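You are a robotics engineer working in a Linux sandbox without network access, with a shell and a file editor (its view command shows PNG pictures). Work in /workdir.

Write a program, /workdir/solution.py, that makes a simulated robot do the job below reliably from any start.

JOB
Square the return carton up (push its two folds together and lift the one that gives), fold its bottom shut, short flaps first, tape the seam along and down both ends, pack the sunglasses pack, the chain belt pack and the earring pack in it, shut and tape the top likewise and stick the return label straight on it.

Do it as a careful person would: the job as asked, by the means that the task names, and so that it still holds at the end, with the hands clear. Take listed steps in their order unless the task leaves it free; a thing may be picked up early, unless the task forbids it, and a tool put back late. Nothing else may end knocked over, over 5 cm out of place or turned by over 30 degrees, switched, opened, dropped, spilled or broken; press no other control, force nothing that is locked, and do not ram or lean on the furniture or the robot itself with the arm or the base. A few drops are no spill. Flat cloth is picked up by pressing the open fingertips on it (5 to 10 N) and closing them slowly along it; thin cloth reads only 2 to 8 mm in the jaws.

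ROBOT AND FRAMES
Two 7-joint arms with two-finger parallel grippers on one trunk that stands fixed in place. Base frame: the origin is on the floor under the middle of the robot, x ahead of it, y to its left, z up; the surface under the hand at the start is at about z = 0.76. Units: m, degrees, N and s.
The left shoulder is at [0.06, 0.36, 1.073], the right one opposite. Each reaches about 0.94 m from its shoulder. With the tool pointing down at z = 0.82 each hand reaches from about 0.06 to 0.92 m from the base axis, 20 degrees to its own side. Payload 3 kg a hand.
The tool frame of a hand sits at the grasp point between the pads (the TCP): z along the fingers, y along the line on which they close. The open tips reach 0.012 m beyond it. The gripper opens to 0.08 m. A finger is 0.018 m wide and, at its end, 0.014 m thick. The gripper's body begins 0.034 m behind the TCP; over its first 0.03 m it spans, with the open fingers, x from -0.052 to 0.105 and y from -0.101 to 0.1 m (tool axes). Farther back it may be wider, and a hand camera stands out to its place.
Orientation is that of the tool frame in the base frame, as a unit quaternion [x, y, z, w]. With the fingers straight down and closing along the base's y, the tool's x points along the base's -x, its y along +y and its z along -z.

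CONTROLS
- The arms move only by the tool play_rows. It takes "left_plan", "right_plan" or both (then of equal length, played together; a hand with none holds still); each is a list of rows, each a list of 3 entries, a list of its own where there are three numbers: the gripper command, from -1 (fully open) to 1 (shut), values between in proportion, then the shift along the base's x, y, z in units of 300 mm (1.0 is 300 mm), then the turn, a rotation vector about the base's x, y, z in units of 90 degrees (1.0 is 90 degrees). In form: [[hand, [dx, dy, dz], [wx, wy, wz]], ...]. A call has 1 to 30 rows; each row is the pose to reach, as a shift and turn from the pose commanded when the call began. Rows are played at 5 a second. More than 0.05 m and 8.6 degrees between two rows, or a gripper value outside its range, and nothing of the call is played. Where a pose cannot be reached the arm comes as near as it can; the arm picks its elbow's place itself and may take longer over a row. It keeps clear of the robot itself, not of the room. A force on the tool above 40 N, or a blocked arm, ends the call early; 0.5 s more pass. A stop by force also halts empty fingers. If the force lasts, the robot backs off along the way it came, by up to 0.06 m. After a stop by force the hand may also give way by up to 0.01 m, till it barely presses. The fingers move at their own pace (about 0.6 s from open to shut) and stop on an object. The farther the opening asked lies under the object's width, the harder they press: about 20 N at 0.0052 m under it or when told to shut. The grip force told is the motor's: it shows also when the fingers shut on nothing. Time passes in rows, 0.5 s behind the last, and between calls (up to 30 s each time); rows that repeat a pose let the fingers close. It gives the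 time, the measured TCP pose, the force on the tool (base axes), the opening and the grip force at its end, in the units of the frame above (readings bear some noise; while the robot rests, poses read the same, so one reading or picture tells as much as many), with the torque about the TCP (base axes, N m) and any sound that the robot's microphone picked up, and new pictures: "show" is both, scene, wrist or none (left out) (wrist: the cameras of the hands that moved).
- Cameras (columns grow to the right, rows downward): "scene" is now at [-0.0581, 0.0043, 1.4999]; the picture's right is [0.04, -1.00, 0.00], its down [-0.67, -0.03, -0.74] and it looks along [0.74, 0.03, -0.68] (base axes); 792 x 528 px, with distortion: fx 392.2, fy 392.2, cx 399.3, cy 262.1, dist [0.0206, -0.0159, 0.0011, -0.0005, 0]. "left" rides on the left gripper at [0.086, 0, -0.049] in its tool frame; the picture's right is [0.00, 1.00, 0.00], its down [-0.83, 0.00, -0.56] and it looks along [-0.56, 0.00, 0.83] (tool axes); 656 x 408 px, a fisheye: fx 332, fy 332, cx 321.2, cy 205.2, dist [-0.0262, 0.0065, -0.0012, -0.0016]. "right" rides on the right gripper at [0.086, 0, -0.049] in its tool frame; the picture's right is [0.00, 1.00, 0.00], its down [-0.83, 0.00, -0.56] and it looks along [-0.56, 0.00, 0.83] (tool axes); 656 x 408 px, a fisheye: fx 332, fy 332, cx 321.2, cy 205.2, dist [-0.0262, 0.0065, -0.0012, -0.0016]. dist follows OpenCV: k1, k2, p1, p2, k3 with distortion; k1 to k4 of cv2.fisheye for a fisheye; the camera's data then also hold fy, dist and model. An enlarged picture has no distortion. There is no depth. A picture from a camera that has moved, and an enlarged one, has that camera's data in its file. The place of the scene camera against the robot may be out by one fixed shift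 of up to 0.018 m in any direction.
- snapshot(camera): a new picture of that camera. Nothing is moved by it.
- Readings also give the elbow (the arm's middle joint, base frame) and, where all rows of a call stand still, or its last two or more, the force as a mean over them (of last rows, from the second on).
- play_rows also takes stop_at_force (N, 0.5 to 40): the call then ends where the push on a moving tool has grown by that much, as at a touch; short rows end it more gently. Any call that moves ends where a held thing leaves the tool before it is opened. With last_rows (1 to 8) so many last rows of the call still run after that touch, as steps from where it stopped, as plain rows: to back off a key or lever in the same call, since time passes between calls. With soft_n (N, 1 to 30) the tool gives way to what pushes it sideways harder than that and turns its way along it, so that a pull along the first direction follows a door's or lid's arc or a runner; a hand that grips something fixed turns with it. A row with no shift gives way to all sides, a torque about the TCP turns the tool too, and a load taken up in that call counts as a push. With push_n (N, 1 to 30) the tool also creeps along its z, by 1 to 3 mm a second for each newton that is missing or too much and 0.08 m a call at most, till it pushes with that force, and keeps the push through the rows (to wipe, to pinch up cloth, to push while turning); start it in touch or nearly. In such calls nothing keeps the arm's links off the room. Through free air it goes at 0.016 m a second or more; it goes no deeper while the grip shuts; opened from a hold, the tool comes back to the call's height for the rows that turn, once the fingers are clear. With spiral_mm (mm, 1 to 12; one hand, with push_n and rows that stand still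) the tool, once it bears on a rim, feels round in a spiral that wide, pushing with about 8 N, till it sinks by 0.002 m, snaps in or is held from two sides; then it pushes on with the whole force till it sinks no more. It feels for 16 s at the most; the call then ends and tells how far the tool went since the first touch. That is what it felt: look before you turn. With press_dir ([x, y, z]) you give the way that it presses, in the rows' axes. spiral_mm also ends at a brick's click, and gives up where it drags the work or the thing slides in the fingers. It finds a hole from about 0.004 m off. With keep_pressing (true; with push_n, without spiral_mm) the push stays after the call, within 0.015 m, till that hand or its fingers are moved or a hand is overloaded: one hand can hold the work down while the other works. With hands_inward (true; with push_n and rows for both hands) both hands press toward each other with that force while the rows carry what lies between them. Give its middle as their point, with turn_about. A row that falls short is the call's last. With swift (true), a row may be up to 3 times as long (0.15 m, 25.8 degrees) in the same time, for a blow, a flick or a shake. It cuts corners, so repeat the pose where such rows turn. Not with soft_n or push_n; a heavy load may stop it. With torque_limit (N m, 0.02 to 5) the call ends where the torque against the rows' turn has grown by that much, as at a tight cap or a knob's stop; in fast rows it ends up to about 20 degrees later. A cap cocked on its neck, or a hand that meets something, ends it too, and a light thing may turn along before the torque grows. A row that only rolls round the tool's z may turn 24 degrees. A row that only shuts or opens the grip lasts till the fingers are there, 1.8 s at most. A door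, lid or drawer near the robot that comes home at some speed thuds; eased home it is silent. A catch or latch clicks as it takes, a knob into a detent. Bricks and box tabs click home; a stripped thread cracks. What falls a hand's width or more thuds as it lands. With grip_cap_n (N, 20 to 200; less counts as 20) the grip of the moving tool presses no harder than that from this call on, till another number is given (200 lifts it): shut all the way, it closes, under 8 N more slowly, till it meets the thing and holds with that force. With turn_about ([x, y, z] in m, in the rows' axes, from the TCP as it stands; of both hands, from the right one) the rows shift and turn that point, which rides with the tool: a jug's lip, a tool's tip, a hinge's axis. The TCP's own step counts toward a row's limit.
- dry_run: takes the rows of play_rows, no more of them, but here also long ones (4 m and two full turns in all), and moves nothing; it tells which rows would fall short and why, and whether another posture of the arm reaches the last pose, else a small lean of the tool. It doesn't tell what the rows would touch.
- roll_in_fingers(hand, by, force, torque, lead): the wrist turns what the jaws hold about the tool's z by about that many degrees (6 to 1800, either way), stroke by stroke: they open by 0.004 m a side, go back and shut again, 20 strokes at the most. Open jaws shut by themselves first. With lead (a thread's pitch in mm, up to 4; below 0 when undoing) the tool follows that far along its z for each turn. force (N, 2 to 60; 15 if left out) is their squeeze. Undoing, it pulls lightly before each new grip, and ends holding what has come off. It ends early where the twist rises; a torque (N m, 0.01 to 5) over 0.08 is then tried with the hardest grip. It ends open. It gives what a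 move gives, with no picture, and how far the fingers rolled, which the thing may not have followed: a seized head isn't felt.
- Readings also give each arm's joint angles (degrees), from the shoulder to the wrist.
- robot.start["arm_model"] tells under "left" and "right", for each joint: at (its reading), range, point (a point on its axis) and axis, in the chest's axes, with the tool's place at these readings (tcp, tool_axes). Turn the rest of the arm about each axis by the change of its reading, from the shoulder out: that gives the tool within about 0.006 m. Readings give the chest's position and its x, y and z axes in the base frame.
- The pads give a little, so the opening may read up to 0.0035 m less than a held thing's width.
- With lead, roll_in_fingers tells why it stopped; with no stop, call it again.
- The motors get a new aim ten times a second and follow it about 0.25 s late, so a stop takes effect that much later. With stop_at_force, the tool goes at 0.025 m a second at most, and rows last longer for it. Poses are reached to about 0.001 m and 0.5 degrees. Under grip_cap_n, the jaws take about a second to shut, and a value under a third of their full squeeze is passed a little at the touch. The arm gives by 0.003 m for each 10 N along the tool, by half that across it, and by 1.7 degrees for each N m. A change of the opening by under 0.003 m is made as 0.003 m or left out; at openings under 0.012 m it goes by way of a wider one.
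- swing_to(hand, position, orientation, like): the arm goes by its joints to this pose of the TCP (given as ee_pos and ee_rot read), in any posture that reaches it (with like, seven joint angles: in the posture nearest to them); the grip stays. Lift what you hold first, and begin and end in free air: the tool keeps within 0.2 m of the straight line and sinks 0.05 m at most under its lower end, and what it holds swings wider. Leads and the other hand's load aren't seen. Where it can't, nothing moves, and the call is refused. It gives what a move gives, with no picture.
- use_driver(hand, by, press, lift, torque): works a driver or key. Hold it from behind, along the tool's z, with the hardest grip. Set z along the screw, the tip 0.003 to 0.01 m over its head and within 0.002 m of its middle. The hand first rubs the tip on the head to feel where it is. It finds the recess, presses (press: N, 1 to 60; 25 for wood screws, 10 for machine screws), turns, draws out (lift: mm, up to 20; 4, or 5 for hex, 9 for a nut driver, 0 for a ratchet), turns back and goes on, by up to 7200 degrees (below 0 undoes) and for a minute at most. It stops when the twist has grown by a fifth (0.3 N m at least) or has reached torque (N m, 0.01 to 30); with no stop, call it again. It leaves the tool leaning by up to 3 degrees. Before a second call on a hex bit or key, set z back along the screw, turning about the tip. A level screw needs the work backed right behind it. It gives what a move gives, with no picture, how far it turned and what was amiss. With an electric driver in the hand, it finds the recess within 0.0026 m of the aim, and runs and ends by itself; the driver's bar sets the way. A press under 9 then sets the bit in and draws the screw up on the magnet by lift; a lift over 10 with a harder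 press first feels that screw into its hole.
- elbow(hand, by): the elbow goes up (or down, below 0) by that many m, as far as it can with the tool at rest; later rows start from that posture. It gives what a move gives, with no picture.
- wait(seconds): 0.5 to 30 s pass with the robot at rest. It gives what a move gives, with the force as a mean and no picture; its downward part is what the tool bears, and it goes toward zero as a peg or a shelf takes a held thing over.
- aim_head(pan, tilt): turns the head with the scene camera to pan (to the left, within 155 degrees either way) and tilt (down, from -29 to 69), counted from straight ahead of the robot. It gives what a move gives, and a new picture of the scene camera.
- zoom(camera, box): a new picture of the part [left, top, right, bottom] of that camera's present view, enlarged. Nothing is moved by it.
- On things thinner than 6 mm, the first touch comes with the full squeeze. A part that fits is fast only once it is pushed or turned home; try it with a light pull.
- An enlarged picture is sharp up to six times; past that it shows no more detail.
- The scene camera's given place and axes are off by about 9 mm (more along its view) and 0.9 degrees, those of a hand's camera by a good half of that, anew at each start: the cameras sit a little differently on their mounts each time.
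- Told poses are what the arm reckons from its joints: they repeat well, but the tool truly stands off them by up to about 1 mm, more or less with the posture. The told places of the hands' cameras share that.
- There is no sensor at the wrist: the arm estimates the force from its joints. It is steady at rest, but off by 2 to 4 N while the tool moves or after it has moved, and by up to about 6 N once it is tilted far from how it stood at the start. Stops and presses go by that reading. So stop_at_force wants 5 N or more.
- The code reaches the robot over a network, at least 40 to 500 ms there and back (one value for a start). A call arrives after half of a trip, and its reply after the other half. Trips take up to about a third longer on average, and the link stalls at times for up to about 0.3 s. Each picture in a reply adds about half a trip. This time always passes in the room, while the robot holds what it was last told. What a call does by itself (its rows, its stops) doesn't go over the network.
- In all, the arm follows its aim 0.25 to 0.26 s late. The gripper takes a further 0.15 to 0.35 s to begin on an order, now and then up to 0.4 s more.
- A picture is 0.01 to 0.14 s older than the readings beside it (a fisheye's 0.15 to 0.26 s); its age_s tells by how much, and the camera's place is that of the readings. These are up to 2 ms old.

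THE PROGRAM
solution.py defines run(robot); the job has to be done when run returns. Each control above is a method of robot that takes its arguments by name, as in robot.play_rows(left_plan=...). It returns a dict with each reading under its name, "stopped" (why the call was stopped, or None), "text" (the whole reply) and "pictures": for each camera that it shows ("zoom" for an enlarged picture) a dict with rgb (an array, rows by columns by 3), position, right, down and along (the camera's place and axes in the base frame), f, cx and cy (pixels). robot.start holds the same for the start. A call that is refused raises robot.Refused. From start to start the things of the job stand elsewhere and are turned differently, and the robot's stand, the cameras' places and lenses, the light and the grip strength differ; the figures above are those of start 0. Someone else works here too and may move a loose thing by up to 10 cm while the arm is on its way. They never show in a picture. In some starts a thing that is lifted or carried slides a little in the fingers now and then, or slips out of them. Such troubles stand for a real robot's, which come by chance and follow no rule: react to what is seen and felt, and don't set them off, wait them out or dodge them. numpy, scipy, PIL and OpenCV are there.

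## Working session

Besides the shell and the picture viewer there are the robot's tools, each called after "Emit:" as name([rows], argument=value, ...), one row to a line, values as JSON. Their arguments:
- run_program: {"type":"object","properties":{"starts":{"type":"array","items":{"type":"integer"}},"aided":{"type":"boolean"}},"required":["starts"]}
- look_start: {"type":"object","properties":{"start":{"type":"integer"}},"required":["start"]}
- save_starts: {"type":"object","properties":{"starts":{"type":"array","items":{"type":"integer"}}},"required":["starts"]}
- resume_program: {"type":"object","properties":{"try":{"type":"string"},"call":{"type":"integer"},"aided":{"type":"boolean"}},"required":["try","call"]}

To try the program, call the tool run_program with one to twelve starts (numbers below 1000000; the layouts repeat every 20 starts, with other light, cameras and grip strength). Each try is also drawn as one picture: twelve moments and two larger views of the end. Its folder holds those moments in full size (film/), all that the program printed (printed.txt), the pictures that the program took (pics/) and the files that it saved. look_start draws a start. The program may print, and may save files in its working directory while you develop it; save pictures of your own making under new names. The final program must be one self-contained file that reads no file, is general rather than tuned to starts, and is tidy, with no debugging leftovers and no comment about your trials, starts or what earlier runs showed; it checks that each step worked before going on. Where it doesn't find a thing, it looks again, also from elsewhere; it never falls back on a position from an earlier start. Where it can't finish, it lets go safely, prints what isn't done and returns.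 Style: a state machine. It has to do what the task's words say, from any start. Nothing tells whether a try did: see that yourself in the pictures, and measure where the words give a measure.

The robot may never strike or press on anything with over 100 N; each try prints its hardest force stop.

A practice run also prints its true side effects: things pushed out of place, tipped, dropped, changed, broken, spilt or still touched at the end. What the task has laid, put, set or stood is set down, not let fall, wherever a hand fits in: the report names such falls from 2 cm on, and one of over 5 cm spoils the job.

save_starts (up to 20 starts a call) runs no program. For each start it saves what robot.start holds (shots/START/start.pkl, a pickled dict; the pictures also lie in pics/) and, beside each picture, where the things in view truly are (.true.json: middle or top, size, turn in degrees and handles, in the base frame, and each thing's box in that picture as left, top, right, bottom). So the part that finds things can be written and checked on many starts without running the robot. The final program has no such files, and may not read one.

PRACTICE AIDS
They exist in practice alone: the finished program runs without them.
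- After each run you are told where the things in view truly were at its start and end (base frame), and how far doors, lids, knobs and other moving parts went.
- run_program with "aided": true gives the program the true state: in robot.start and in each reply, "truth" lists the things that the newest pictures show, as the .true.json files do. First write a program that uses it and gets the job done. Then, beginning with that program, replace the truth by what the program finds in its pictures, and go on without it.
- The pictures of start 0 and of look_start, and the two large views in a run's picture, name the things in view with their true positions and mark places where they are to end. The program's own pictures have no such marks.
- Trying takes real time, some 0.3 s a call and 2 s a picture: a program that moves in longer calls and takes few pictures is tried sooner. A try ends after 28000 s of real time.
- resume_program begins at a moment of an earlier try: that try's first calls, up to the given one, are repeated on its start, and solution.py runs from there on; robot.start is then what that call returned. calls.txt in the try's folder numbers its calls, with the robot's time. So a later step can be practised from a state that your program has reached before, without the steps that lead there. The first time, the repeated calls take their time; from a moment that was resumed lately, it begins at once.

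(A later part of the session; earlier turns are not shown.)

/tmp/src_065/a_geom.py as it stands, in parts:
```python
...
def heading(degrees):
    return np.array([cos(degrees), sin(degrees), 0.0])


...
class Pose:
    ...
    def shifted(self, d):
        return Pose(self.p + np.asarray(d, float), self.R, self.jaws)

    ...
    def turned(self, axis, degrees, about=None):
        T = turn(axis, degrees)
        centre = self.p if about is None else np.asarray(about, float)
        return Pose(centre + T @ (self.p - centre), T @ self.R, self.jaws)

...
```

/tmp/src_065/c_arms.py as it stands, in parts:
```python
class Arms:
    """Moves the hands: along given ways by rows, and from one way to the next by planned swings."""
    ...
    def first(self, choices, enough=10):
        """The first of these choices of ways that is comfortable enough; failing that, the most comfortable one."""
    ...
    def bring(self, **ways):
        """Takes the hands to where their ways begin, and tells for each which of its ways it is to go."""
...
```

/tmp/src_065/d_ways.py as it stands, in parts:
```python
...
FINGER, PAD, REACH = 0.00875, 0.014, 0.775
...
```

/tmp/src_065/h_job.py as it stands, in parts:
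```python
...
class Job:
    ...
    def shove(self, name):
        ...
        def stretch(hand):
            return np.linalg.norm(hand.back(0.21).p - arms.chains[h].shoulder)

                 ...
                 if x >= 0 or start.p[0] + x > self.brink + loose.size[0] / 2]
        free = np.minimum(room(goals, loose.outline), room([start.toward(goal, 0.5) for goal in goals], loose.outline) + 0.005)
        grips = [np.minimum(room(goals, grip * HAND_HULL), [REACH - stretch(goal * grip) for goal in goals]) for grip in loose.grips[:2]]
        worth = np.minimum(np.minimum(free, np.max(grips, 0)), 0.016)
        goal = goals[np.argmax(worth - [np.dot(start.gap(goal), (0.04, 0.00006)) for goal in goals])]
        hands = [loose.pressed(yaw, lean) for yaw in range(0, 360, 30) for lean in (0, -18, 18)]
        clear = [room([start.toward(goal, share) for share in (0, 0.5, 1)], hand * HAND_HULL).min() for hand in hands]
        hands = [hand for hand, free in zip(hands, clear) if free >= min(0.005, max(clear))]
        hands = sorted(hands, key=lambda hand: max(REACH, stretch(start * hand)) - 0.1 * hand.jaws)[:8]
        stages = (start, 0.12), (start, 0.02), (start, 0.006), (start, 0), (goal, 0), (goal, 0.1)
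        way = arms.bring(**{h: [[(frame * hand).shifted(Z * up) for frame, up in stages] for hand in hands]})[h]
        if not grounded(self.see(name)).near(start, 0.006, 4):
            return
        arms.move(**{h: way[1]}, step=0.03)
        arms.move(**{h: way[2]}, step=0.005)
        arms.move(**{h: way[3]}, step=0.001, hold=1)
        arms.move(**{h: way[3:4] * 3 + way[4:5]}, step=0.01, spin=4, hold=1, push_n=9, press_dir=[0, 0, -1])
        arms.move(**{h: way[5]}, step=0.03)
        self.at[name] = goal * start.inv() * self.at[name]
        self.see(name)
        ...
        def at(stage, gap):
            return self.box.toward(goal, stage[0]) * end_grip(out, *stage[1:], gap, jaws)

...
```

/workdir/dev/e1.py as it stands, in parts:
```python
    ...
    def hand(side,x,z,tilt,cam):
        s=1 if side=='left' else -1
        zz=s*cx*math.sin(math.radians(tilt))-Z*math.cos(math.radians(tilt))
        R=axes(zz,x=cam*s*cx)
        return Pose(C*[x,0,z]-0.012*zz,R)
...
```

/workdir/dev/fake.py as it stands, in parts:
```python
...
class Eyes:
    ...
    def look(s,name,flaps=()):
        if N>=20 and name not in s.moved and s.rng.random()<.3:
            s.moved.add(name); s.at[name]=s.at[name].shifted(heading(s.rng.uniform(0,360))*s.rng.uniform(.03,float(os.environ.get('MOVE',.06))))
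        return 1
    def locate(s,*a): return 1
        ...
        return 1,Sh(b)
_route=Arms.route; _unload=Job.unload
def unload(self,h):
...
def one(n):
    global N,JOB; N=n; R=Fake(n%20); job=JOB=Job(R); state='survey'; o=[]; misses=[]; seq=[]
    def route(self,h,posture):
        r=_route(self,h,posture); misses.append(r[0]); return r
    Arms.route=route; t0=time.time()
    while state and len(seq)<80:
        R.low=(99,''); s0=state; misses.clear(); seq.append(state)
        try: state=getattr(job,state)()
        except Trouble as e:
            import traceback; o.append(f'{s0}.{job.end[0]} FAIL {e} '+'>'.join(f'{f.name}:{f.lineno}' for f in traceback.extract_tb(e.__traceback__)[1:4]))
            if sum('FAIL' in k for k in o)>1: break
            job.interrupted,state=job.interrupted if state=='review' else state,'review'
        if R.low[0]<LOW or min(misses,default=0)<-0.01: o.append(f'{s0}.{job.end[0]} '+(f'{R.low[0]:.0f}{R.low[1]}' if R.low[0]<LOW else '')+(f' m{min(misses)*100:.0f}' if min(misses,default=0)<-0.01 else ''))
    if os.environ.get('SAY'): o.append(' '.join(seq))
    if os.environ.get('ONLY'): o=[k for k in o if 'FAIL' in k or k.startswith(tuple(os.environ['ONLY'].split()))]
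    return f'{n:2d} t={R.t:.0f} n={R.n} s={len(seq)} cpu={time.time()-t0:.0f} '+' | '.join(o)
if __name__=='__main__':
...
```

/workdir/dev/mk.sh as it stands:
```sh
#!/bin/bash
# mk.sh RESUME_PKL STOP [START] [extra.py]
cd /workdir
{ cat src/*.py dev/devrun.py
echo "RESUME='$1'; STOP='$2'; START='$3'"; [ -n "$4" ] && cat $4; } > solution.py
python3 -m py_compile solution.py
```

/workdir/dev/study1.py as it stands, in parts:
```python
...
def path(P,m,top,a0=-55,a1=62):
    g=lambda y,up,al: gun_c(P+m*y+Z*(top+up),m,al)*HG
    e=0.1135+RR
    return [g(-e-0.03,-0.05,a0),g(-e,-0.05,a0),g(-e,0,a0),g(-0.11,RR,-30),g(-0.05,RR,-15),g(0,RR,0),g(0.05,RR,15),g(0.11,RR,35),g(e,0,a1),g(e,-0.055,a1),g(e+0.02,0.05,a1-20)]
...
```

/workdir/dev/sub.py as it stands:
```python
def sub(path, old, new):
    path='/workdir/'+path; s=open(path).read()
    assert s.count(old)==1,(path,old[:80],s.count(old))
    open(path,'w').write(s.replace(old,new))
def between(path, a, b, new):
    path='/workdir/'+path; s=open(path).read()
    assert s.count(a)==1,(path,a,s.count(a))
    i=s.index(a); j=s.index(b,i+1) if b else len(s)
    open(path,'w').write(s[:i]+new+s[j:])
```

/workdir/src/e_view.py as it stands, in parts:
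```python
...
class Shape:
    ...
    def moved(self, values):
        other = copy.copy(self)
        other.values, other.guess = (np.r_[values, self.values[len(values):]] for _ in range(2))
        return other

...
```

View /workdir/runs/065_start56/film.png

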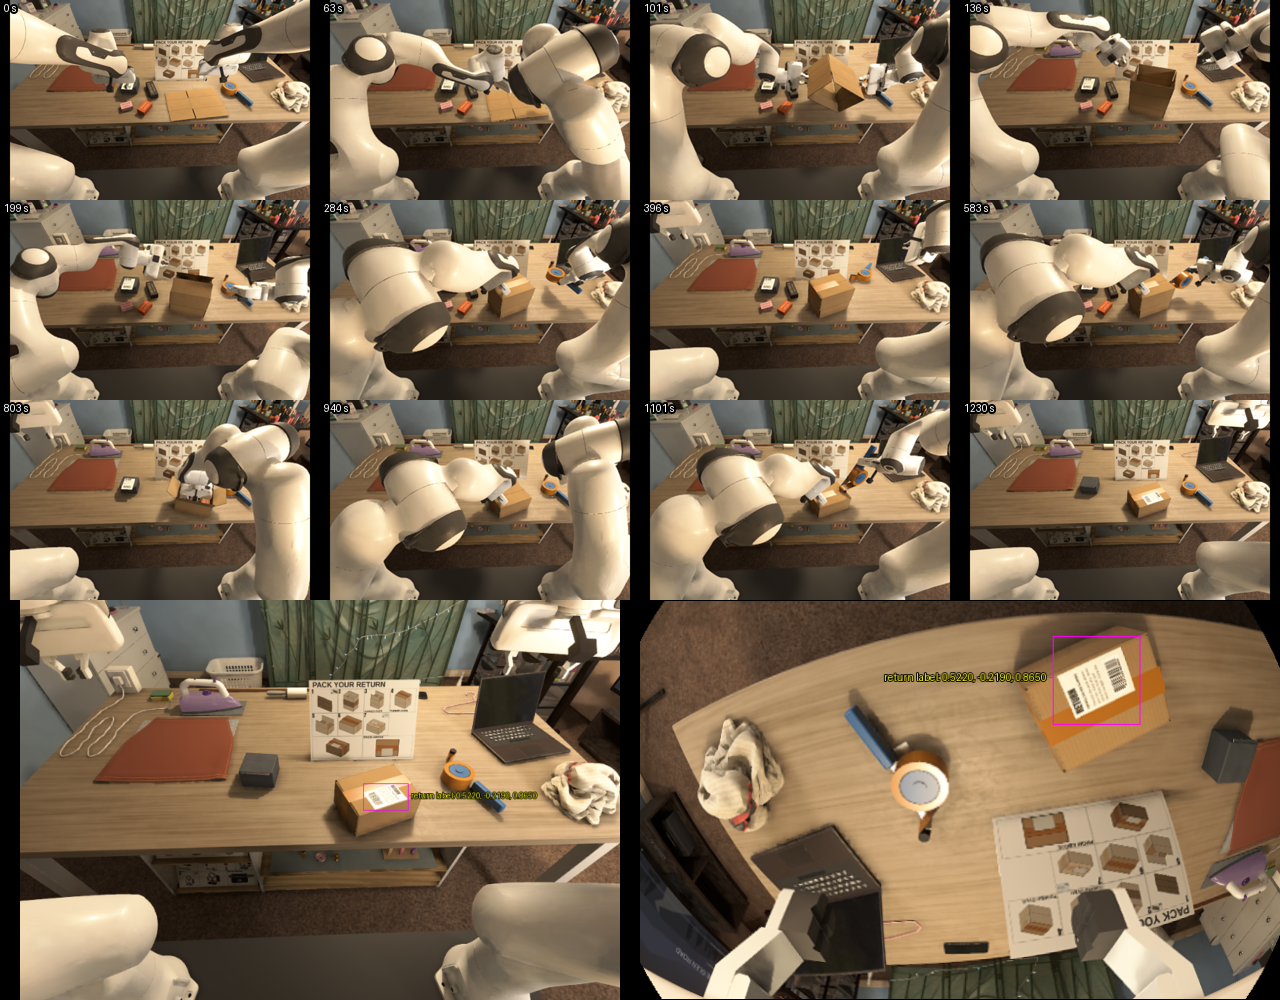

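```bash
cd /workdir; python3 - <<'EOF'
import sys; sys.path.insert(0,'dev')
from sub import *
sub('src/h_job.py','''        hands = sorted(hands, key=lambda hand: max(REACH, stretch(start * hand)) - 0.1 * hand.jaws)[:8]
''','''        hands = sorted(hands, key=lambda hand: max(REACH, stretch(start * hand)) - 0.1 * hand.jaws + 0.02 * abs(hand.R[2, 0]))[:12]
''')
sub('src/h_job.py','''        way = arms.bring(**{h: [[(frame * hand).shifted(Z * up) for frame, up in stages] for hand in hands]})[h]
''','''        way = arms.bring(**arms.first({h: [[(frame * hand).shifted(Z * up) for frame, up in stages]]} for hand in hands))[h]
''')
sub('dev/fake.py',"""        if N>=20 and name not in s.moved and s.rng.random()<.3:
            s.moved.add(name); s.at[name]=s.at[name].shifted(heading(s.rng.uniform(0,360))*s.rng.uniform(.03,float(os.environ.get('MOVE',.06))))
""","""        if N>=20 and name not in s.moved and s.rng.random()<(.04 if name=='carton' else .3) and name!='label':
            s.moved.add(name); p=s.at[name]; d=heading(s.rng.uniform(0,360))*s.rng.uniform(.05,float(os.environ.get('MOVE',.06))); a=s.rng.uniform(-30,30); s.at[name]=p.turned(Z,a,p.p).shifted(d); MOVED.append(f'{name[:4]}@{STATE[0]}{np.round(d[:2]*100).astype(int)}{a:.0f}')
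""")
sub('dev/fake.py',"_route=Arms.route;","MOVED=[]; STATE=['']\n_route=Arms.route;")
sub('dev/fake.py',"R.low=(99,''); s0=state;","R.low=(99,''); s0=STATE[0]=state;")
sub('dev/fake.py',"o=[]; misses=[]","o=[]; MOVED.clear(); misses=[]")
sub('dev/fake.py',"cpu={time.time()-t0:.0f} '","{[m for m in MOVED if m[:4] in (\"cart\",\"gun@\",\"flat\")]} '")
EOF
dev/mk.sh "" "" ""; export OMP_NUM_THREADS=1; (MOVE=0.1 LOW=0 nohup python3 dev/fake.py $(seq 20 79) > /tmp/fake_move.txt 2>&1 &) ; sleep 100; cat /tmp/fake_move.txt | cut -c1-250
```

```text
20 t=964 n=378 s=47 ['flat@make_room[-5  1]1', 'gun@check_gun[9 3]19', 'cart@turn_round[-3  5]-2'] 
21 t=1048 n=422 s=53 ['cart@spread[0 7]16', 'gun@check_gun[-3 -4]9'] 
22 t=987 n=388 s=48 ['gun@check_gun[-7  7]-7'] pack.t FAIL a pose is out of reach pack:1817>approach:1228>bring:353
23 t=1076 n=432 s=51 ['flat@square[6 5]21', 'cart@hold_shut[-4 -6]21', 'gun@check_gun[ 3 -6]7'] align.b -26l6
24 t=264 n=103 s=15 ['cart@turn_round[ 3 -8]-28'] turn_round.b FAIL a pose is out of reach turn_round:1530>carry:1488>approach:1228 | turn_round.b FAIL a pose is out of reach turn_round:1530>carry:1488>approach:1228
25 t=1011 n=403 s=48 ['flat@make_room[6 0]-8', 'cart@check_square[3 9]17', 'gun@run_gun[1 9]25'] pack.t FAIL a pose is out of reach pack:1817>approach:1228>bring:353
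26 t=976 n=388 s=46 ['flat@make_room[8 4]19', 'gun@check_gun[0 8]21'] 
```

Emit:
run_program(starts=[60,62,63,64,66,67,68,72,73,75,77,78], aided=true)

```text
start 60: the program ran to its end; ended at 700 s after 387 calls; force stops 2, the hardest at 40 N; side effects: none; picture: runs/066_start60/film.png
truly, at the start (base frame, m): return carton middle [0.703, -0.091, 0.762], turned -103.0 degrees; sunglasses pack middle [0.819, 0.085, 0.78], turned -98.0 degrees; return carton inside top [0.66, -0.081, 0.843], turned -103.0 degrees; chain belt pack middle [0.629, 0.132, 0.778], turned 46.0 degrees; earring pack middle [0.68, 0.278, 0.774], turned 38.0 degrees; return label middle [0.787, 0.259, 0.835], turned -93.0 degrees; return carton back wall middle [0.666, -0.247, 0.771], turned to 178.0 degrees (shut 90.0, open 0.0); return carton back bottom flap middle [0.577, -0.226, 0.771], turned to 0.0 degrees (shut 90.0, open 0.0); return carton right bottom flap middle [0.574, -0.256, 0.765], turned to -0.0 degrees (shut 90.0, open 0.0); return carton back top flap middle [0.755, -0.268, 0.771], turned to 0.0 degrees (shut 90.0, open 0.0); return carton front bottom flap middle [0.614, -0.07, 0.762], turned to 0.0 degrees (shut 90.0, open 0.0); return carton left wall middle [0.71, -0.062, 0.768], turned to 2.0 degrees (shut 90.0, open 0.0); return carton left bottom flap middle [0.625, -0.042, 0.768], turned to 0.0 degrees (shut 90.0, open 0.0); return carton front top flap middle [0.792, -0.112, 0.762], turned to 0.0 degrees (shut 90.0, open 0.0); return carton left top flap middle [0.795, -0.082, 0.768], turned to 0.0 degrees (shut 90.0, open 0.0); label feeder middle [0.813, 0.258, 0.797], turned -93.0 degrees
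truly, at the end (base frame, m): return carton middle [0.57, -0.056, 0.812], turned 48.0 degrees; sunglasses pack middle [0.823, 0.11, 0.78], turned -132.0 degrees; return carton inside top [0.631, -0.111, 0.768], turned 48.0 degrees; chain belt pack middle [0.629, 0.132, 0.778], turned 46.0 degrees; earring pack middle [0.68, 0.278, 0.774], turned 38.0 degrees; return label middle [0.787, 0.259, 0.835], turned -93.0 degrees; return carton left top flap middle [0.536, -0.216, 0.887], turned to -46.7 degrees (shut 90.0, open 0.0)
truly, parts that move: return carton back wall turns from 90 (shut) to 0 (open) degrees: 178 at the start, 85.6 to 178 on the way, 90.1 at the end; return carton back bottom flap turns from 90 (shut) to 0 (open) degrees: 0 at the start, -0.4 to 90.3 on the way, 90.2 at the end; return carton right bottom flap turns from 90 (shut) to 0 (open) degrees: -0 at the start, -0 to 90.1 on the way, 89.9 at the end; return carton back top flap turns from 90 (shut) to 0 (open) degrees: 0 at the start, -73.6 to 0.9 on the way, -35.5 at the end; return carton front bottom flap turns from 90 (shut) to 0 (open) degrees: 0 at the start, -0.8 to 90.3 on the way, 90.2 at the end; return carton left wall turns from 90 (shut) to 0 (open) degrees: 2 at the start, 2 to 94.4 on the way, 89.9 at the end; return carton left bottom flap turns from 90 (shut) to 0 (open) degrees: 0 at the start, 0 to 90.3 on the way, 89.9 at the end; return carton front top flap turns from 90 (shut) to 0 (open) degrees: 0 at the start, -71.8 to 1.8 on the way, -34.7 at the end
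Trouble in spread: the left hand fell short
Trouble in pack: stopped in row 4 (left hand): the force on the tool passed its limit at 40 N (the readings ar
Trouble in review: the right hand fell short
Trouble in review: the left hand fell short
Trouble in review: the left hand fell short
Trouble in review: the left hand fell short
Trouble in review: the left hand fell short
Trouble in review: the left hand fell short
Trouble in review: the left hand fell short
Trouble in review: the left hand fell short
Trouble in pack: stopped in row 6 (left hand): the force on the tool passed its limit at 40 N (the readings ar
Not done: pack the sunglasses; pack the chain belt; pack the earring; fold the top shut; tape the top; stick the label o

start 62: the program ran to its end; ended at 1055 s after 588 calls; force stops 0; side effects: none; picture: runs/066_start62/film.png
truly, at the start (base frame, m): return carton middle [0.653, -0.116, 0.762], turned -99.0 degrees; sunglasses pack middle [0.77, 0.119, 0.78], turned -98.0 degrees; return carton inside top [0.609, -0.109, 0.843], turned -99.0 degrees; chain belt pack middle [0.533, 0.151, 0.778], turned -52.0 degrees; earring pack middle [0.599, 0.269, 0.774], turned 178.0 degrees; return label middle [0.744, 0.247, 0.835], turned -97.0 degrees; return carton back wall middle [0.628, -0.274, 0.771], turned to 178.0 degrees (shut 90.0, open 0.0); return carton back bottom flap middle [0.538, -0.26, 0.771], turned to 0.0 degrees (shut 90.0, open 0.0); return carton back top flap middle [0.718, -0.288, 0.771], turned to 0.0 degrees (shut 90.0, open 0.0); return carton right bottom flap middle [0.537, -0.29, 0.765], turned to -0.0 degrees (shut 90.0, open 0.0); return carton left wall middle [0.658, -0.086, 0.768], turned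 to 2.0 degrees (shut 90.0, open 0.0); return carton front bottom flap middle [0.563, -0.102, 0.762], turned to 0.0 degrees (shut 90.0, open 0.0); label feeder middle [0.77, 0.244, 0.797], turned -97.0 degrees; return carton front top flap middle [0.743, -0.13, 0.762], turned to 0.0 degrees (shut 90.0, open 0.0); return carton left bottom flap middle [0.571, -0.073, 0.768], turned to 0.0 degrees (shut 90.0, open 0.0); return carton left top flap middle [0.744, -0.1, 0.768], turned to 0.0 degrees (shut 90.0, open 0.0)
truly, at the end (base frame, m): return carton middle [0.682, -0.114, 0.812], turned -70.0 degrees; return label middle [0.569, -0.153, 0.865], turned -160.0 degrees
truly, parts that move: return carton back wall turns from 90 (shut) to 0 (open) degrees: 178 at the start, 85.6 to 178 on the way, 90.2 at the end; return carton back bottom flap turns from 90 (shut) to 0 (open) degrees: 0 at the start, 0 to 90.3 on the way, 90 at the end; return carton back top flap turns from 90 (shut) to 0 (open) degrees: 0 at the start, -74.8 to 90.3 on the way, 90.2 at the end; return carton right bottom flap turns from 90 (shut) to 0 (open) degrees: -0 at the start, -0 to 90.6 on the way, 89.7 at the end; return carton left wall turns from 90 (shut) to 0 (open) degrees: 2 at the start, 2 to 94.4 on the way, 89.8 at the end; return carton front bottom flap turns from 90 (shut) to 0 (open) degrees: 0 at the start, -0.7 to 90.3 on the way, 90 at the end; return carton front top flap turns from 90 (shut) to 0 (open) degrees: 0 at the start, -72 to 90.3 on the way, 90.2 at the end; return carton left bottom flap turns from 90 (shut) to 0 (open) degrees: 0 at the start, 0 to 90.2 on the way, 89.7 at the end
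Trouble in spread: the left hand fell short
Trouble in review: the left hand fell short

start 63: the program ran to its end; ended at 1177 s after 583 calls; force stops 0; side effects: none; picture: runs/066_start63/film.png
truly, at the start (base frame, m): return carton middle [0.442, -0.144, 0.762], turned -64.0 degrees; sunglasses pack middle [0.594, 0.143, 0.78], turned -82.0 degrees; return carton inside top [0.401, -0.164, 0.843], turned -64.0 degrees; chain belt pack middle [0.424, 0.124, 0.778], turned -62.0 degrees; earring pack middle [0.442, 0.247, 0.774], turned 60.0 degrees; return label middle [0.579, 0.279, 0.835], turned -97.0 degrees; label feeder middle [0.605, 0.276, 0.797], turned -97.0 degrees; return carton back top flap middle [0.593, -0.249, 0.771], turned to 0.0 degrees (shut 90.0, open 0.0); return carton front top flap middle [0.524, -0.105, 0.762], turned to 0.0 degrees (shut 90.0, open 0.0); return carton back wall middle [0.511, -0.289, 0.771], turned to 178.0 degrees (shut 90.0, open 0.0); leaflet middle [0.82, -0.15, 0.893], turned -90.0 degrees; return carton left top flap middle [0.507, -0.079, 0.768], turned to 0.0 degrees (shut 90.0, open 0.0); return carton left wall middle [0.428, -0.117, 0.768], turned to 2.0 degrees (shut 90.0, open 0.0); return carton back bottom flap middle [0.428, -0.328, 0.771], turned to 0.0 degrees (shut 90.0, open 0.0); return carton front bottom flap middle [0.359, -0.184, 0.762], turned to 0.0 degrees (shut 90.0, open 0.0); return carton left bottom flap middle [0.35, -0.155, 0.768], turned to 0.0 degrees (shut 90.0, open 0.0)
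truly, at the end (base frame, m): return carton middle [0.574, -0.135, 0.812], turned -70.0 degrees; return label middle [0.461, -0.177, 0.865], turned -160.0 degrees
truly, parts that move: return carton back top flap turns from 90 (shut) to 0 (open) degrees: 0 at the start, -74.4 to 90.3 on the way, 90.2 at the end; return carton front top flap turns from 90 (shut) to 0 (open) degrees: 0 at the start, -71.7 to 90.3 on the way, 90.2 at the end; return carton back wall turns from 90 (shut) to 0 (open) degrees: 178 at the start, 85.1 to 178 on the way, 90.2 at the end; return carton left top flap turns from 90 (shut) to 0 (open) degrees: 0 at the start, -93.9 to 92.2 on the way, 89.9 at the end; return carton left wall turns from 90 (shut) to 0 (open) degrees: 2 at the start, 2 to 94.9 on the way, 89.8 at the end; return carton back bottom flap turns from 90 (shut) to 0 (open) degrees: 0 at the start, -1.4 to 90.3 on the way, 90 at the end; return carton front bottom flap turns from 90 (shut) to 0 (open) degrees: 0 at the start, -0.7 to 90.3 on the way, 90 at the end; return carton left bottom flap turns from 90 (shut) to 0 (open) degrees: 0 at the start, 0 to 91.4 on the way, 89.7 at the end

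start 64: the program ran to its end; ended at 1094 s after 580 calls; force stops 0; side effects: none; picture: runs/066_start64/film.png
truly, at the start (base frame, m): return carton middle [0.576, -0.169, 0.762], turned -93.0 degrees; sunglasses pack middle [0.717, 0.073, 0.78], turned -89.0 degrees; return carton inside top [0.531, -0.167, 0.843], turned -93.0 degrees; chain belt pack middle [0.533, 0.075, 0.778], turned 137.0 degrees; earring pack middle [0.537, 0.192, 0.774], turned -92.0 degrees; return label middle [0.672, 0.253, 0.835], turned -119.0 degrees; return carton back wall middle [0.567, -0.329, 0.771], turned to 178.0 degrees (shut 90.0, open 0.0); return carton back bottom flap middle [0.476, -0.324, 0.771], turned to 0.0 degrees (shut 90.0, open 0.0); return carton right bottom flap middle [0.479, -0.354, 0.765], turned to -0.0 degrees (shut 90.0, open 0.0); return carton back top flap middle [0.659, -0.333, 0.771], turned to 0.0 degrees (shut 90.0, open 0.0); return carton front bottom flap middle [0.484, -0.164, 0.762], turned to 0.0 degrees (shut 90.0, open 0.0); return carton left wall middle [0.577, -0.139, 0.768], turned to 2.0 degrees (shut 90.0, open 0.0); return carton left bottom flap middle [0.49, -0.134, 0.768], turned to 0.0 degrees (shut 90.0, open 0.0); return carton front top flap middle [0.667, -0.174, 0.762], turned to 0.0 degrees (shut 90.0, open 0.0); label feeder middle [0.695, 0.241, 0.797], turned -119.0 degrees; return carton left top flap middle [0.665, -0.143, 0.768], turned to 0.0 degrees (shut 90.0, open 0.0)
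truly, at the end (base frame, m): return carton middle [0.637, -0.166, 0.812], turned -70.0 degrees; return label middle [0.525, -0.209, 0.865], turned -159.0 degrees
truly, parts that move: return carton back wall turns from 90 (shut) to 0 (open) degrees: 178 at the start, 85 to 178 on the way, 90.1 at the end; return carton back bottom flap turns from 90 (shut) to 0 (open) degrees: 0 at the start, -0.1 to 90.3 on the way, 90 at the end; return carton right bottom flap turns from 90 (shut) to 0 (open) degrees: -0 at the start, -0 to 90.8 on the way, 89.7 at the end; return carton back top flap turns from 90 (shut) to 0 (open) degrees: 0 at the start, -74 to 90.3 on the way, 90.2 at the end; return carton front bottom flap turns from 90 (shut) to 0 (open) degrees: 0 at the start, -0.7 to 90.3 on the way, 90 at the end; return carton left wall turns from 90 (shut) to 0 (open) degrees: 2 at the start, 2 to 95 on the way, 89.9 at the end; return carton left bottom flap turns from 90 (shut) to 0 (open) degrees: 0 at the start, 0 to 90.8 on the way, 89.7 at the end; return carton front top flap turns from 90 (shut) to 0 (open) degrees: 0 at the start, -72.2 to 90.3 on the way, 90.2 at the end
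Trouble in run_gun: stopped in row 5 (right hand): the held thing left the tool; the commanded pose is now the

start 66: the program ran to its end; ended at 1289 s after 560 calls; force stops 0; side effects: none; picture: runs/066_start66/film.png
truly, at the start (base frame, m): return carton middle [0.529, -0.203, 0.762], turned -75.0 degrees; sunglasses pack middle [0.646, 0.076, 0.78], turned -102.0 degrees; return carton inside top [0.486, -0.215, 0.843], turned -75.0 degrees; chain belt pack middle [0.488, 0.101, 0.778], turned -109.0 degrees; earring pack middle [0.486, 0.229, 0.774], turned -125.0 degrees; return label middle [0.609, 0.23, 0.835], turned -79.0 degrees; label feeder middle [0.635, 0.236, 0.797], turned -79.0 degrees; return carton back wall middle [0.571, -0.357, 0.771], turned to 178.0 degrees (shut 90.0, open 0.0); return carton back top flap middle [0.659, -0.333, 0.771], turned to 0.0 degrees (shut 90.0, open 0.0); return carton back bottom flap middle [0.483, -0.381, 0.771], turned to 0.0 degrees (shut 90.0, open 0.0); return carton front top flap middle [0.617, -0.179, 0.762], turned to 0.0 degrees (shut 90.0, open 0.0); return carton left wall middle [0.521, -0.174, 0.768], turned to 2.0 degrees (shut 90.0, open 0.0); return carton left top flap middle [0.605, -0.151, 0.768], turned to 0.0 degrees (shut 90.0, open 0.0); blue tape gun middle [0.597, -0.551, 0.789], turned 0.0 degrees; return carton front bottom flap middle [0.441, -0.227, 0.762], turned to 0.0 degrees (shut 90.0, open 0.0); return carton left bottom flap middle [0.437, -0.197, 0.768], turned to 0.0 degrees (shut 90.0, open 0.0)
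truly, at the end (base frame, m): return carton middle [0.625, -0.199, 0.812], turned -70.0 degrees; return label middle [0.513, -0.241, 0.865], turned -159.0 degrees; return carton right top flap middle [0.573, -0.294, 0.859], turned to 89.9 degrees (shut 90.0, open 0.0)
truly, parts that move: return carton back wall turns from 90 (shut) to 0 (open) degrees: 178 at the start, 85.6 to 178 on the way, 90.3 at the end; return carton back top flap turns from 90 (shut) to 0 (open) degrees: 0 at the start, -74 to 90.3 on the way, 90.2 at the end; return carton back bottom flap turns from 90 (shut) to 0 (open) degrees: 0 at the start, 0 to 90.3 on the way, 90 at the end; return carton front top flap turns from 90 (shut) to 0 (open) degrees: 0 at the start, -71.6 to 90.3 on the way, 90.2 at the end; return carton left wall turns from 90 (shut) to 0 (open) degrees: 2 at the start, 2 to 94.4 on the way, 89.7 at the end; return carton left top flap turns from 90 (shut) to 0 (open) degrees: 0 at the start, -93.1 to 91.7 on the way, 89.9 at the end; return carton front bottom flap turns from 90 (shut) to 0 (open) degrees: 0 at the start, -0.2 to 90.3 on the way, 90 at the end; return carton left bottom flap turns from 90 (shut) to 0 (open) degrees: 0 at the start, 0 to 90.9 on the way, 89.7 at the end

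start 67: the program ran to its end; ended at 1060 s after 578 calls; force stops 2, the hardest at 61 N; side effects: none; picture: runs/066_start67/film.png
truly, at the start (base frame, m): return carton middle [0.594, -0.145, 0.762], turned -69.0 degrees; sunglasses pack middle [0.723, 0.138, 0.78], turned -76.0 degrees; return carton inside top [0.552, -0.161, 0.843], turned -69.0 degrees; chain belt pack middle [0.49, 0.11, 0.778], turned 39.0 degrees; earring pack middle [0.509, 0.247, 0.774], turned -11.0 degrees; return label middle [0.693, 0.291, 0.835], turned -93.0 degrees; label feeder middle [0.719, 0.289, 0.797], turned -93.0 degrees; return carton back bottom flap middle [0.565, -0.327, 0.771], turned to 0.0 degrees (shut 90.0, open 0.0); return carton back wall middle [0.65, -0.295, 0.771], turned to 178.0 degrees (shut 90.0, open 0.0); return carton front bottom flap middle [0.509, -0.177, 0.762], turned to 0.0 degrees (shut 90.0, open 0.0); return carton left bottom flap middle [0.502, -0.147, 0.768], turned to 0.0 degrees (shut 90.0, open 0.0); return carton left wall middle [0.583, -0.117, 0.768], turned to 2.0 degrees (shut 90.0, open 0.0); return carton back top flap middle [0.736, -0.262, 0.771], turned to 0.0 degrees (shut 90.0, open 0.0); return carton front top flap middle [0.68, -0.113, 0.762], turned to 0.0 degrees (shut 90.0, open 0.0); return carton left top flap middle [0.665, -0.086, 0.768], turned to 0.0 degrees (shut 90.0, open 0.0); blue tape gun middle [0.655, -0.495, 0.789], turned 7.0 degrees
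truly, at the end (base frame, m): return carton middle [0.671, -0.139, 0.812], turned -71.0 degrees; return label middle [0.558, -0.18, 0.865], turned -161.0 degrees
truly, parts that move: return carton back bottom flap turns from 90 (shut) to 0 (open) degrees: 0 at the start, 0 to 90.3 on the way, 90 at the end; return carton back wall turns from 90 (shut) to 0 (open) degrees: 178 at the start, 85.9 to 178 on the way, 90.2 at the end; return carton front bottom flap turns from 90 (shut) to 0 (open) degrees: 0 at the start, -0.2 to 90.3 on the way, 90 at the end; return carton left bottom flap turns from 90 (shut) to 0 (open) degrees: 0 at the start, 0 to 90.7 on the way, 89.7 at the end; return carton left wall turns from 90 (shut) to 0 (open) degrees: 2 at the start, 2 to 94.1 on the way, 89.8 at the end; return carton back top flap turns from 90 (shut) to 0 (open) degrees: 0 at the start, -74.5 to 90.3 on the way, 90.2 at the end; return carton front top flap turns from 90 (shut) to 0 (open) degrees: 0 at the start, -73.1 to 90.3 on the way, 90.2 at the end; return carton left top flap turns from 90 (shut) to 0 (open) degrees: 0 at the start, -93.8 to 90.9 on the way, 90 at the end
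Trouble in run_gun: stopped in row 5 (right hand): the force on the tool passed its limit at 61 N (the reading
Trouble in review: stopped in row 5 (right hand): the force on the tool passed its limit at 50 N (the readings

start 68: the program ran to its end; ended at 1291 s after 704 calls; force stops 0; side effects: none; picture: runs/066_start68/film.png
truly, at the start (base frame, m): return carton middle [0.498, -0.232, 0.762], turned -82.0 degrees; sunglasses pack middle [0.635, 0.013, 0.78], turned -90.0 degrees; return carton inside top [0.454, -0.239, 0.843], turned -82.0 degrees; chain belt pack middle [0.464, -0.014, 0.778], turned 67.0 degrees; earring pack middle [0.49, 0.107, 0.774], turned -24.0 degrees; return label middle [0.647, 0.143, 0.835], turned -83.0 degrees; return carton back wall middle [0.521, -0.39, 0.771], turned to 178.0 degrees (shut 90.0, open 0.0); return carton back bottom flap middle [0.431, -0.404, 0.771], turned to 0.0 degrees (shut 90.0, open 0.0); return carton back top flap middle [0.611, -0.377, 0.771], turned to 0.0 degrees (shut 90.0, open 0.0); label feeder middle [0.673, 0.146, 0.797], turned -83.0 degrees; blue tape gun middle [0.605, -0.604, 0.789], turned 9.0 degrees; return carton front bottom flap middle [0.408, -0.245, 0.762], turned to 0.0 degrees (shut 90.0, open 0.0); return carton left wall middle [0.494, -0.202, 0.768], turned to 2.0 degrees (shut 90.0, open 0.0); return carton front top flap middle [0.588, -0.219, 0.762], turned to 0.0 degrees (shut 90.0, open 0.0); return carton left bottom flap middle [0.407, -0.215, 0.768], turned to 0.0 degrees (shut 90.0, open 0.0); return carton left top flap middle [0.58, -0.19, 0.768], turned to 0.0 degrees (shut 90.0, open 0.0)
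truly, at the end (base frame, m): return carton middle [0.6, -0.226, 0.812], turned -68.0 degrees; return label middle [0.487, -0.27, 0.865], turned -158.0 degrees; return carton right top flap middle [0.551, -0.323, 0.859], turned to 90.0 degrees (shut 90.0, open 0.0); return carton back top flap middle [0.486, -0.273, 0.863], turned to 90.2 degrees (shut 90.0, open 0.0)
truly, parts that move: return carton back wall turns from 90 (shut) to 0 (open) degrees: 178 at the start, 85.2 to 178 on the way, 90.2 at the end; return carton back bottom flap turns from 90 (shut) to 0 (open) degrees: 0 at the start, -1.5 to 90.3 on the way, 90 at the end; return carton back top flap turns from 90 (shut) to 0 (open) degrees: 0 at the start, -73.9 to 90.3 on the way, 90.2 at the end; return carton front bottom flap turns from 90 (shut) to 0 (open) degrees: 0 at the start, -0.9 to 90.3 on the way, 90 at the end; return carton left wall turns from 90 (shut) to 0 (open) degrees: 2 at the start, 2 to 94.8 on the way, 89.8 at the end; return carton front top flap turns from 90 (shut) to 0 (open) degrees: 0 at the start, -71.6 to 90.3 on the way, 90.2 at the end; return carton left bottom flap turns from 90 (shut) to 0 (open) degrees: 0 at the start, 0 to 91.3 on the way, 89.7 at the end; return carton left top flap turns from 90 (shut) to 0 (open) degrees: 0 at the start, -94.2 to 91.6 on the way, 90 at the end
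Trouble in fetch_gun: stopped in row 7 (right hand): the held thing left the tool; the commanded pose is now t
Trouble in fetch_gun: stopped in row 1 (right hand): the held thing left the tool; the commanded pose is now t

start 72: the program ran to its end; ended at 998 s after 564 calls; force stops 0; side effects: none; picture: runs/066_start72/film.png
truly, at the start (base frame, m): return carton middle [0.645, -0.072, 0.762], turned -67.0 degrees; sunglasses pack middle [0.728, 0.196, 0.78], turned -98.0 degrees; return carton inside top [0.604, -0.09, 0.843], turned -67.0 degrees; chain belt pack middle [0.572, 0.14, 0.778], turned -29.0 degrees; earring pack middle [0.583, 0.298, 0.774], turned -148.0 degrees; return label middle [0.715, 0.327, 0.835], turned -101.0 degrees; label feeder middle [0.741, 0.322, 0.797], turned -101.0 degrees; return carton back bottom flap middle [0.624, -0.255, 0.771], turned to 0.0 degrees (shut 90.0, open 0.0); return carton back wall middle [0.708, -0.219, 0.771], turned to 178.0 degrees (shut 90.0, open 0.0); return carton front bottom flap middle [0.561, -0.108, 0.762], turned to 0.0 degrees (shut 90.0, open 0.0); return carton left bottom flap middle [0.552, -0.079, 0.768], turned to 0.0 degrees (shut 90.0, open 0.0); return carton left wall middle [0.633, -0.045, 0.768], turned to 2.0 degrees (shut 90.0, open 0.0); return carton back top flap middle [0.792, -0.183, 0.771], turned to 0.0 degrees (shut 90.0, open 0.0); return carton front top flap middle [0.728, -0.036, 0.762], turned to 0.0 degrees (shut 90.0, open 0.0); return carton left top flap middle [0.713, -0.01, 0.768], turned to 0.0 degrees (shut 90.0, open 0.0); leaflet middle [0.97, -0.1, 0.893], turned -90.0 degrees
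truly, at the end (base frame, m): return carton middle [0.707, -0.064, 0.812], turned -70.0 degrees; return label middle [0.593, -0.107, 0.865], turned -160.0 degrees
truly, parts that move: return carton back bottom flap turns from 90 (shut) to 0 (open) degrees: 0 at the start, 0 to 90.3 on the way, 90 at the end; return carton back wall turns from 90 (shut) to 0 (open) degrees: 178 at the start, 90.1 to 178 on the way, 90.2 at the end; return carton front bottom flap turns from 90 (shut) to 0 (open) degrees: 0 at the start, -1.4 to 90.3 on the way, 90 at the end; return carton left bottom flap turns from 90 (shut) to 0 (open) degrees: 0 at the start, 0 to 91.2 on the way, 89.7 at the end; return carton left wall turns from 90 (shut) to 0 (open) degrees: 2 at the start, 2 to 89.9 on the way, 89.8 at the end; return carton back top flap turns from 90 (shut) to 0 (open) degrees: 0 at the start, -74.4 to 90.3 on the way, 90.2 at the end; return carton front top flap turns from 90 (shut) to 0 (open) degrees: 0 at the start, -73.2 to 90.3 on the way, 90.2 at the end; return carton left top flap turns from 90 (shut) to 0 (open) degrees: 0 at the start, -93.9 to 90.9 on the way, 90 at the end

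start 73: the program ran to its end; ended at 1245 s after 566 calls; force stops 0; side effects: none; picture: runs/066_start73/film.png
truly, at the start (base frame, m): return carton middle [0.584, -0.11, 0.762], turned -84.0 degrees; sunglasses pack middle [0.659, 0.131, 0.78], turned -66.0 degrees; return carton inside top [0.54, -0.115, 0.843], turned -84.0 degrees; chain belt pack middle [0.461, 0.1, 0.778], turned -126.0 degrees; earring pack middle [0.448, 0.212, 0.774], turned -75.0 degrees; return label middle [0.639, 0.268, 0.835], turned -80.0 degrees; return carton back wall middle [0.602, -0.269, 0.771], turned to 178.0 degrees (shut 90.0, open 0.0); return carton back bottom flap middle [0.511, -0.279, 0.771], turned to 0.0 degrees (shut 90.0, open 0.0); return carton back top flap middle [0.693, -0.259, 0.771], turned to 0.0 degrees (shut 90.0, open 0.0); return carton left wall middle [0.581, -0.08, 0.768], turned to 2.0 degrees (shut 90.0, open 0.0); return carton front bottom flap middle [0.493, -0.12, 0.762], turned to 0.0 degrees (shut 90.0, open 0.0); return carton front top flap middle [0.675, -0.1, 0.762], turned to 0.0 degrees (shut 90.0, open 0.0); return carton left bottom flap middle [0.494, -0.09, 0.768], turned to 0.0 degrees (shut 90.0, open 0.0); return carton left top flap middle [0.668, -0.07, 0.768], turned to 0.0 degrees (shut 90.0, open 0.0); label feeder middle [0.665, 0.272, 0.797], turned -80.0 degrees; leaflet middle [0.87, -0.15, 0.893], turned -90.0 degrees
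truly, at the end (base frame, m): return carton middle [0.652, -0.108, 0.812], turned -70.0 degrees; return label middle [0.541, -0.151, 0.865], turned -160.0 degrees
truly, parts that move: return carton back wall turns from 90 (shut) to 0 (open) degrees: 178 at the start, 86.1 to 178 on the way, 90.2 at the end; return carton back bottom flap turns from 90 (shut) to 0 (open) degrees: 0 at the start, -0.4 to 90.3 on the way, 90 at the end; return carton back top flap turns from 90 (shut) to 0 (open) degrees: 0 at the start, -73.6 to 90.3 on the way, 90.2 at the end; return carton left wall turns from 90 (shut) to 0 (open) degrees: 2 at the start, 2 to 93.9 on the way, 89.8 at the end; return carton front bottom flap turns from 90 (shut) to 0 (open) degrees: 0 at the start, -0.1 to 90.3 on the way, 90 at the end; return carton front top flap turns from 90 (shut) to 0 (open) degrees: 0 at the start, -72 to 90.3 on the way, 90.2 at the end; return carton left bottom flap turns from 90 (shut) to 0 (open) degrees: 0 at the start, 0 to 90.6 on the way, 89.7 at the end; return carton left top flap turns from 90 (shut) to 0 (open) degrees: 0 at the start, -94.2 to 90.7 on the way, 89.9 at the end

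start 75: the program ran to its end; ended at 1741 s after 883 calls; force stops 1, the hardest at 40 N; side effects: none; picture: runs/066_start75/film.png
truly, at the start (base frame, m): return carton middle [0.654, -0.096, 0.762], turned -97.0 degrees; sunglasses pack middle [0.748, 0.15, 0.78], turned -85.0 degrees; return carton inside top [0.61, -0.091, 0.843], turned -97.0 degrees; chain belt pack middle [0.568, 0.105, 0.778], turned -48.0 degrees; earring pack middle [0.603, 0.267, 0.774], turned 151.0 degrees; return label middle [0.725, 0.289, 0.835], turned -91.0 degrees; return carton back bottom flap middle [0.545, -0.244, 0.771], turned to 0.0 degrees (shut 90.0, open 0.0); return carton right bottom flap middle [0.545, -0.275, 0.765], turned to -0.0 degrees (shut 90.0, open 0.0); return carton back wall middle [0.635, -0.255, 0.771], turned to 178.0 degrees (shut 90.0, open 0.0); return carton front bottom flap middle [0.563, -0.085, 0.762], turned to 0.0 degrees (shut 90.0, open 0.0); return carton left bottom flap middle [0.571, -0.056, 0.768], turned to 0.0 degrees (shut 90.0, open 0.0); return carton back top flap middle [0.726, -0.266, 0.771], turned to 0.0 degrees (shut 90.0, open 0.0); return carton left wall middle [0.657, -0.066, 0.768], turned to 2.0 degrees (shut 90.0, open 0.0); label feeder middle [0.751, 0.289, 0.797], turned -91.0 degrees; return carton front top flap middle [0.745, -0.107, 0.762], turned to 0.0 degrees (shut 90.0, open 0.0); return carton left top flap middle [0.744, -0.076, 0.768], turned to 0.0 degrees (shut 90.0, open 0.0)
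truly, at the end (base frame, m): return carton middle [0.682, -0.092, 0.812], turned -71.0 degrees; return label middle [0.568, -0.134, 0.865], turned -160.0 degrees
truly, parts that move: return carton back bottom flap turns from 90 (shut) to 0 (open) degrees: 0 at the start, -0.5 to 90.3 on the way, 90 at the end; return carton right bottom flap turns from 90 (shut) to 0 (open) degrees: -0 at the start, -0 to 90.3 on the way, 89.7 at the end; return carton back wall turns from 90 (shut) to 0 (open) degrees: 178 at the start, 85.6 to 178 on the way, 90.2 at the end; return carton front bottom flap turns from 90 (shut) to 0 (open) degrees: 0 at the start, -0.9 to 90.3 on the way, 90 at the end; return carton left bottom flap turns from 90 (shut) to 0 (open) degrees: 0 at the start, 0 to 90.2 on the way, 89.7 at the end; return carton back top flap turns from 90 (shut) to 0 (open) degrees: 0 at the start, -74 to 90.3 on the way, 90.2 at the end; return carton left wall turns from 90 (shut) to 0 (open) degrees: 2 at the start, 2 to 94.4 on the way, 89.8 at the end; return carton front top flap turns from 90 (shut) to 0 (open) degrees: 0 at the start, -72.3 to 90.3 on the way, 90.2 at the end
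Trouble in run_gun: stopped in row 18 (right hand): the held thing left the tool; the commanded pose is now th
Trouble in run_gun: stopped in row 15 (right hand): the held thing left the tool; the commanded pose is now th
Trouble in spread: the left hand fell short
Trouble in review: the left hand fell short
Trouble in pack: stopped in row 3 (left hand): the force on the tool passed its limit at 40 N (the readings ar
Trouble in run_gun: stopped in row 6 (right hand): the held thing left the tool; the commanded pose is now the

start 77: the program ran to its end; ended at 1439 s after 637 calls; force stops 0; side effects: none; picture: runs/066_start77/film.png
truly, at the start (base frame, m): return carton middle [0.674, -0.205, 0.762], turned -114.0 degrees; sunglasses pack middle [0.772, -0.005, 0.78], turned -78.0 degrees; return carton inside top [0.633, -0.187, 0.843], turned -114.0 degrees; chain belt pack middle [0.55, 0.022, 0.778], turned -93.0 degrees; earring pack middle [0.615, 0.15, 0.774], turned 40.0 degrees; return label middle [0.741, 0.142, 0.835], turned -80.0 degrees; label feeder middle [0.767, 0.146, 0.797], turned -80.0 degrees; return carton back bottom flap middle [0.524, -0.313, 0.771], turned to 0.0 degrees (shut 90.0, open 0.0); return carton back wall middle [0.608, -0.351, 0.771], turned to 178.0 degrees (shut 90.0, open 0.0); return carton right bottom flap middle [0.516, -0.342, 0.765], turned to -0.0 degrees (shut 90.0, open 0.0); return carton front bottom flap middle [0.59, -0.167, 0.762], turned to 0.0 degrees (shut 90.0, open 0.0); return carton left bottom flap middle [0.606, -0.142, 0.768], turned to 0.0 degrees (shut 90.0, open 0.0); return carton left wall middle [0.686, -0.178, 0.768], turned to 2.0 degrees (shut 90.0, open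 0.0); return carton back top flap middle [0.691, -0.388, 0.771], turned to 0.0 degrees (shut 90.0, open 0.0); return carton front top flap middle [0.757, -0.243, 0.762], turned to 0.0 degrees (shut 90.0, open 0.0); return carton left top flap middle [0.766, -0.214, 0.768], turned to 0.0 degrees (shut 90.0, open 0.0)
truly, at the end (base frame, m): return carton middle [0.682, -0.198, 0.812], turned -71.0 degrees; return label middle [0.568, -0.238, 0.865], turned -161.0 degrees
truly, parts that move: return carton back bottom flap turns from 90 (shut) to 0 (open) degrees: 0 at the start, -0.5 to 90.3 on the way, 90 at the end; return carton back wall turns from 90 (shut) to 0 (open) degrees: 178 at the start, 90.1 to 178 on the way, 90.2 at the end; return carton right bottom flap turns from 90 (shut) to 0 (open) degrees: -0 at the start, -0 to 92.4 on the way, 89.7 at the end; return carton front bottom flap turns from 90 (shut) to 0 (open) degrees: 0 at the start, 0 to 90.3 on the way, 90 at the end; return carton left bottom flap turns from 90 (shut) to 0 (open) degrees: 0 at the start, 0 to 91.7 on the way, 89.7 at the end; return carton left wall turns from 90 (shut) to 0 (open) degrees: 2 at the start, 2 to 89.9 on the way, 89.8 at the end; return carton back top flap turns from 90 (shut) to 0 (open) degrees: 0 at the start, -74.3 to 90.3 on the way, 90.2 at the end; return carton front top flap turns from 90 (shut) to 0 (open) degrees: 0 at the start, -71.4 to 90.3 on the way, 90.2 at the end
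Trouble in run_gun: stopped in row 6 (right hand): the held thing left the tool; the commanded pose is now the

start 78: the program ran to its end; ended at 976 s after 545 calls; force stops 0; side effects: none; picture: runs/066_start78/film.png
truly, at the start (base frame, m): return carton middle [0.597, -0.169, 0.762], turned -89.0 degrees; sunglasses pack middle [0.684, 0.053, 0.78], turned -72.0 degrees; return carton inside top [0.553, -0.17, 0.843], turned -89.0 degrees; chain belt pack middle [0.489, 0.098, 0.778], turned -54.0 degrees; earring pack middle [0.569, 0.205, 0.774], turned 109.0 degrees; return label middle [0.682, 0.225, 0.835], turned -77.0 degrees; return carton back bottom flap middle [0.51, -0.331, 0.771], turned to 0.0 degrees (shut 90.0, open 0.0); return carton back wall middle [0.602, -0.329, 0.771], turned to 178.0 degrees (shut 90.0, open 0.0); return carton right bottom flap middle [0.515, -0.361, 0.765], turned to -0.0 degrees (shut 90.0, open 0.0); return carton front bottom flap middle [0.506, -0.171, 0.762], turned to 0.0 degrees (shut 90.0, open 0.0); return carton left bottom flap middle [0.509, -0.141, 0.768], turned to 0.0 degrees (shut 90.0, open 0.0); return carton left wall middle [0.597, -0.139, 0.768], turned to 2.0 degrees (shut 90.0, open 0.0); return carton back top flap middle [0.693, -0.327, 0.771], turned to 0.0 degrees (shut 90.0, open 0.0); label feeder middle [0.707, 0.231, 0.797], turned -77.0 degrees; return carton front top flap middle [0.689, -0.167, 0.762], turned to 0.0 degrees (shut 90.0, open 0.0); return carton left top flap middle [0.684, -0.137, 0.768], turned to 0.0 degrees (shut 90.0, open 0.0)
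truly, at the end (base frame, m): return carton middle [0.656, -0.167, 0.812], turned -70.0 degrees; return label middle [0.544, -0.209, 0.865], turned -160.0 degrees
truly, parts that move: return carton back bottom flap turns from 90 (shut) to 0 (open) degrees: 0 at the start, 0 to 90.3 on the way, 90 at the end; return carton back wall turns from 90 (shut) to 0 (open) degrees: 178 at the start, 85.4 to 178 on the way, 90.2 at the end; return carton right bottom flap turns from 90 (shut) to 0 (open) degrees: -0 at the start, -0 to 91.5 on the way, 89.7 at the end; return carton front bottom flap turns from 90 (shut) to 0 (open) degrees: 0 at the start, -0.1 to 90.3 on the way, 90 at the end; return carton left bottom flap turns from 90 (shut) to 0 (open) degrees: 0 at the start, 0 to 91.7 on the way, 89.7 at the end; return carton left wall turns from 90 (shut) to 0 (open) degrees: 2 at the start, 2 to 94.6 on the way, 89.8 at the end; return carton back top flap turns from 90 (shut) to 0 (open) degrees: 0 at the start, -74.3 to 90.3 on the way, 90.2 at the end; return carton front top flap turns from 90 (shut) to 0 (open) degrees: 0 at the start, -72.3 to 90.3 on the way, 90.2 at the end
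```

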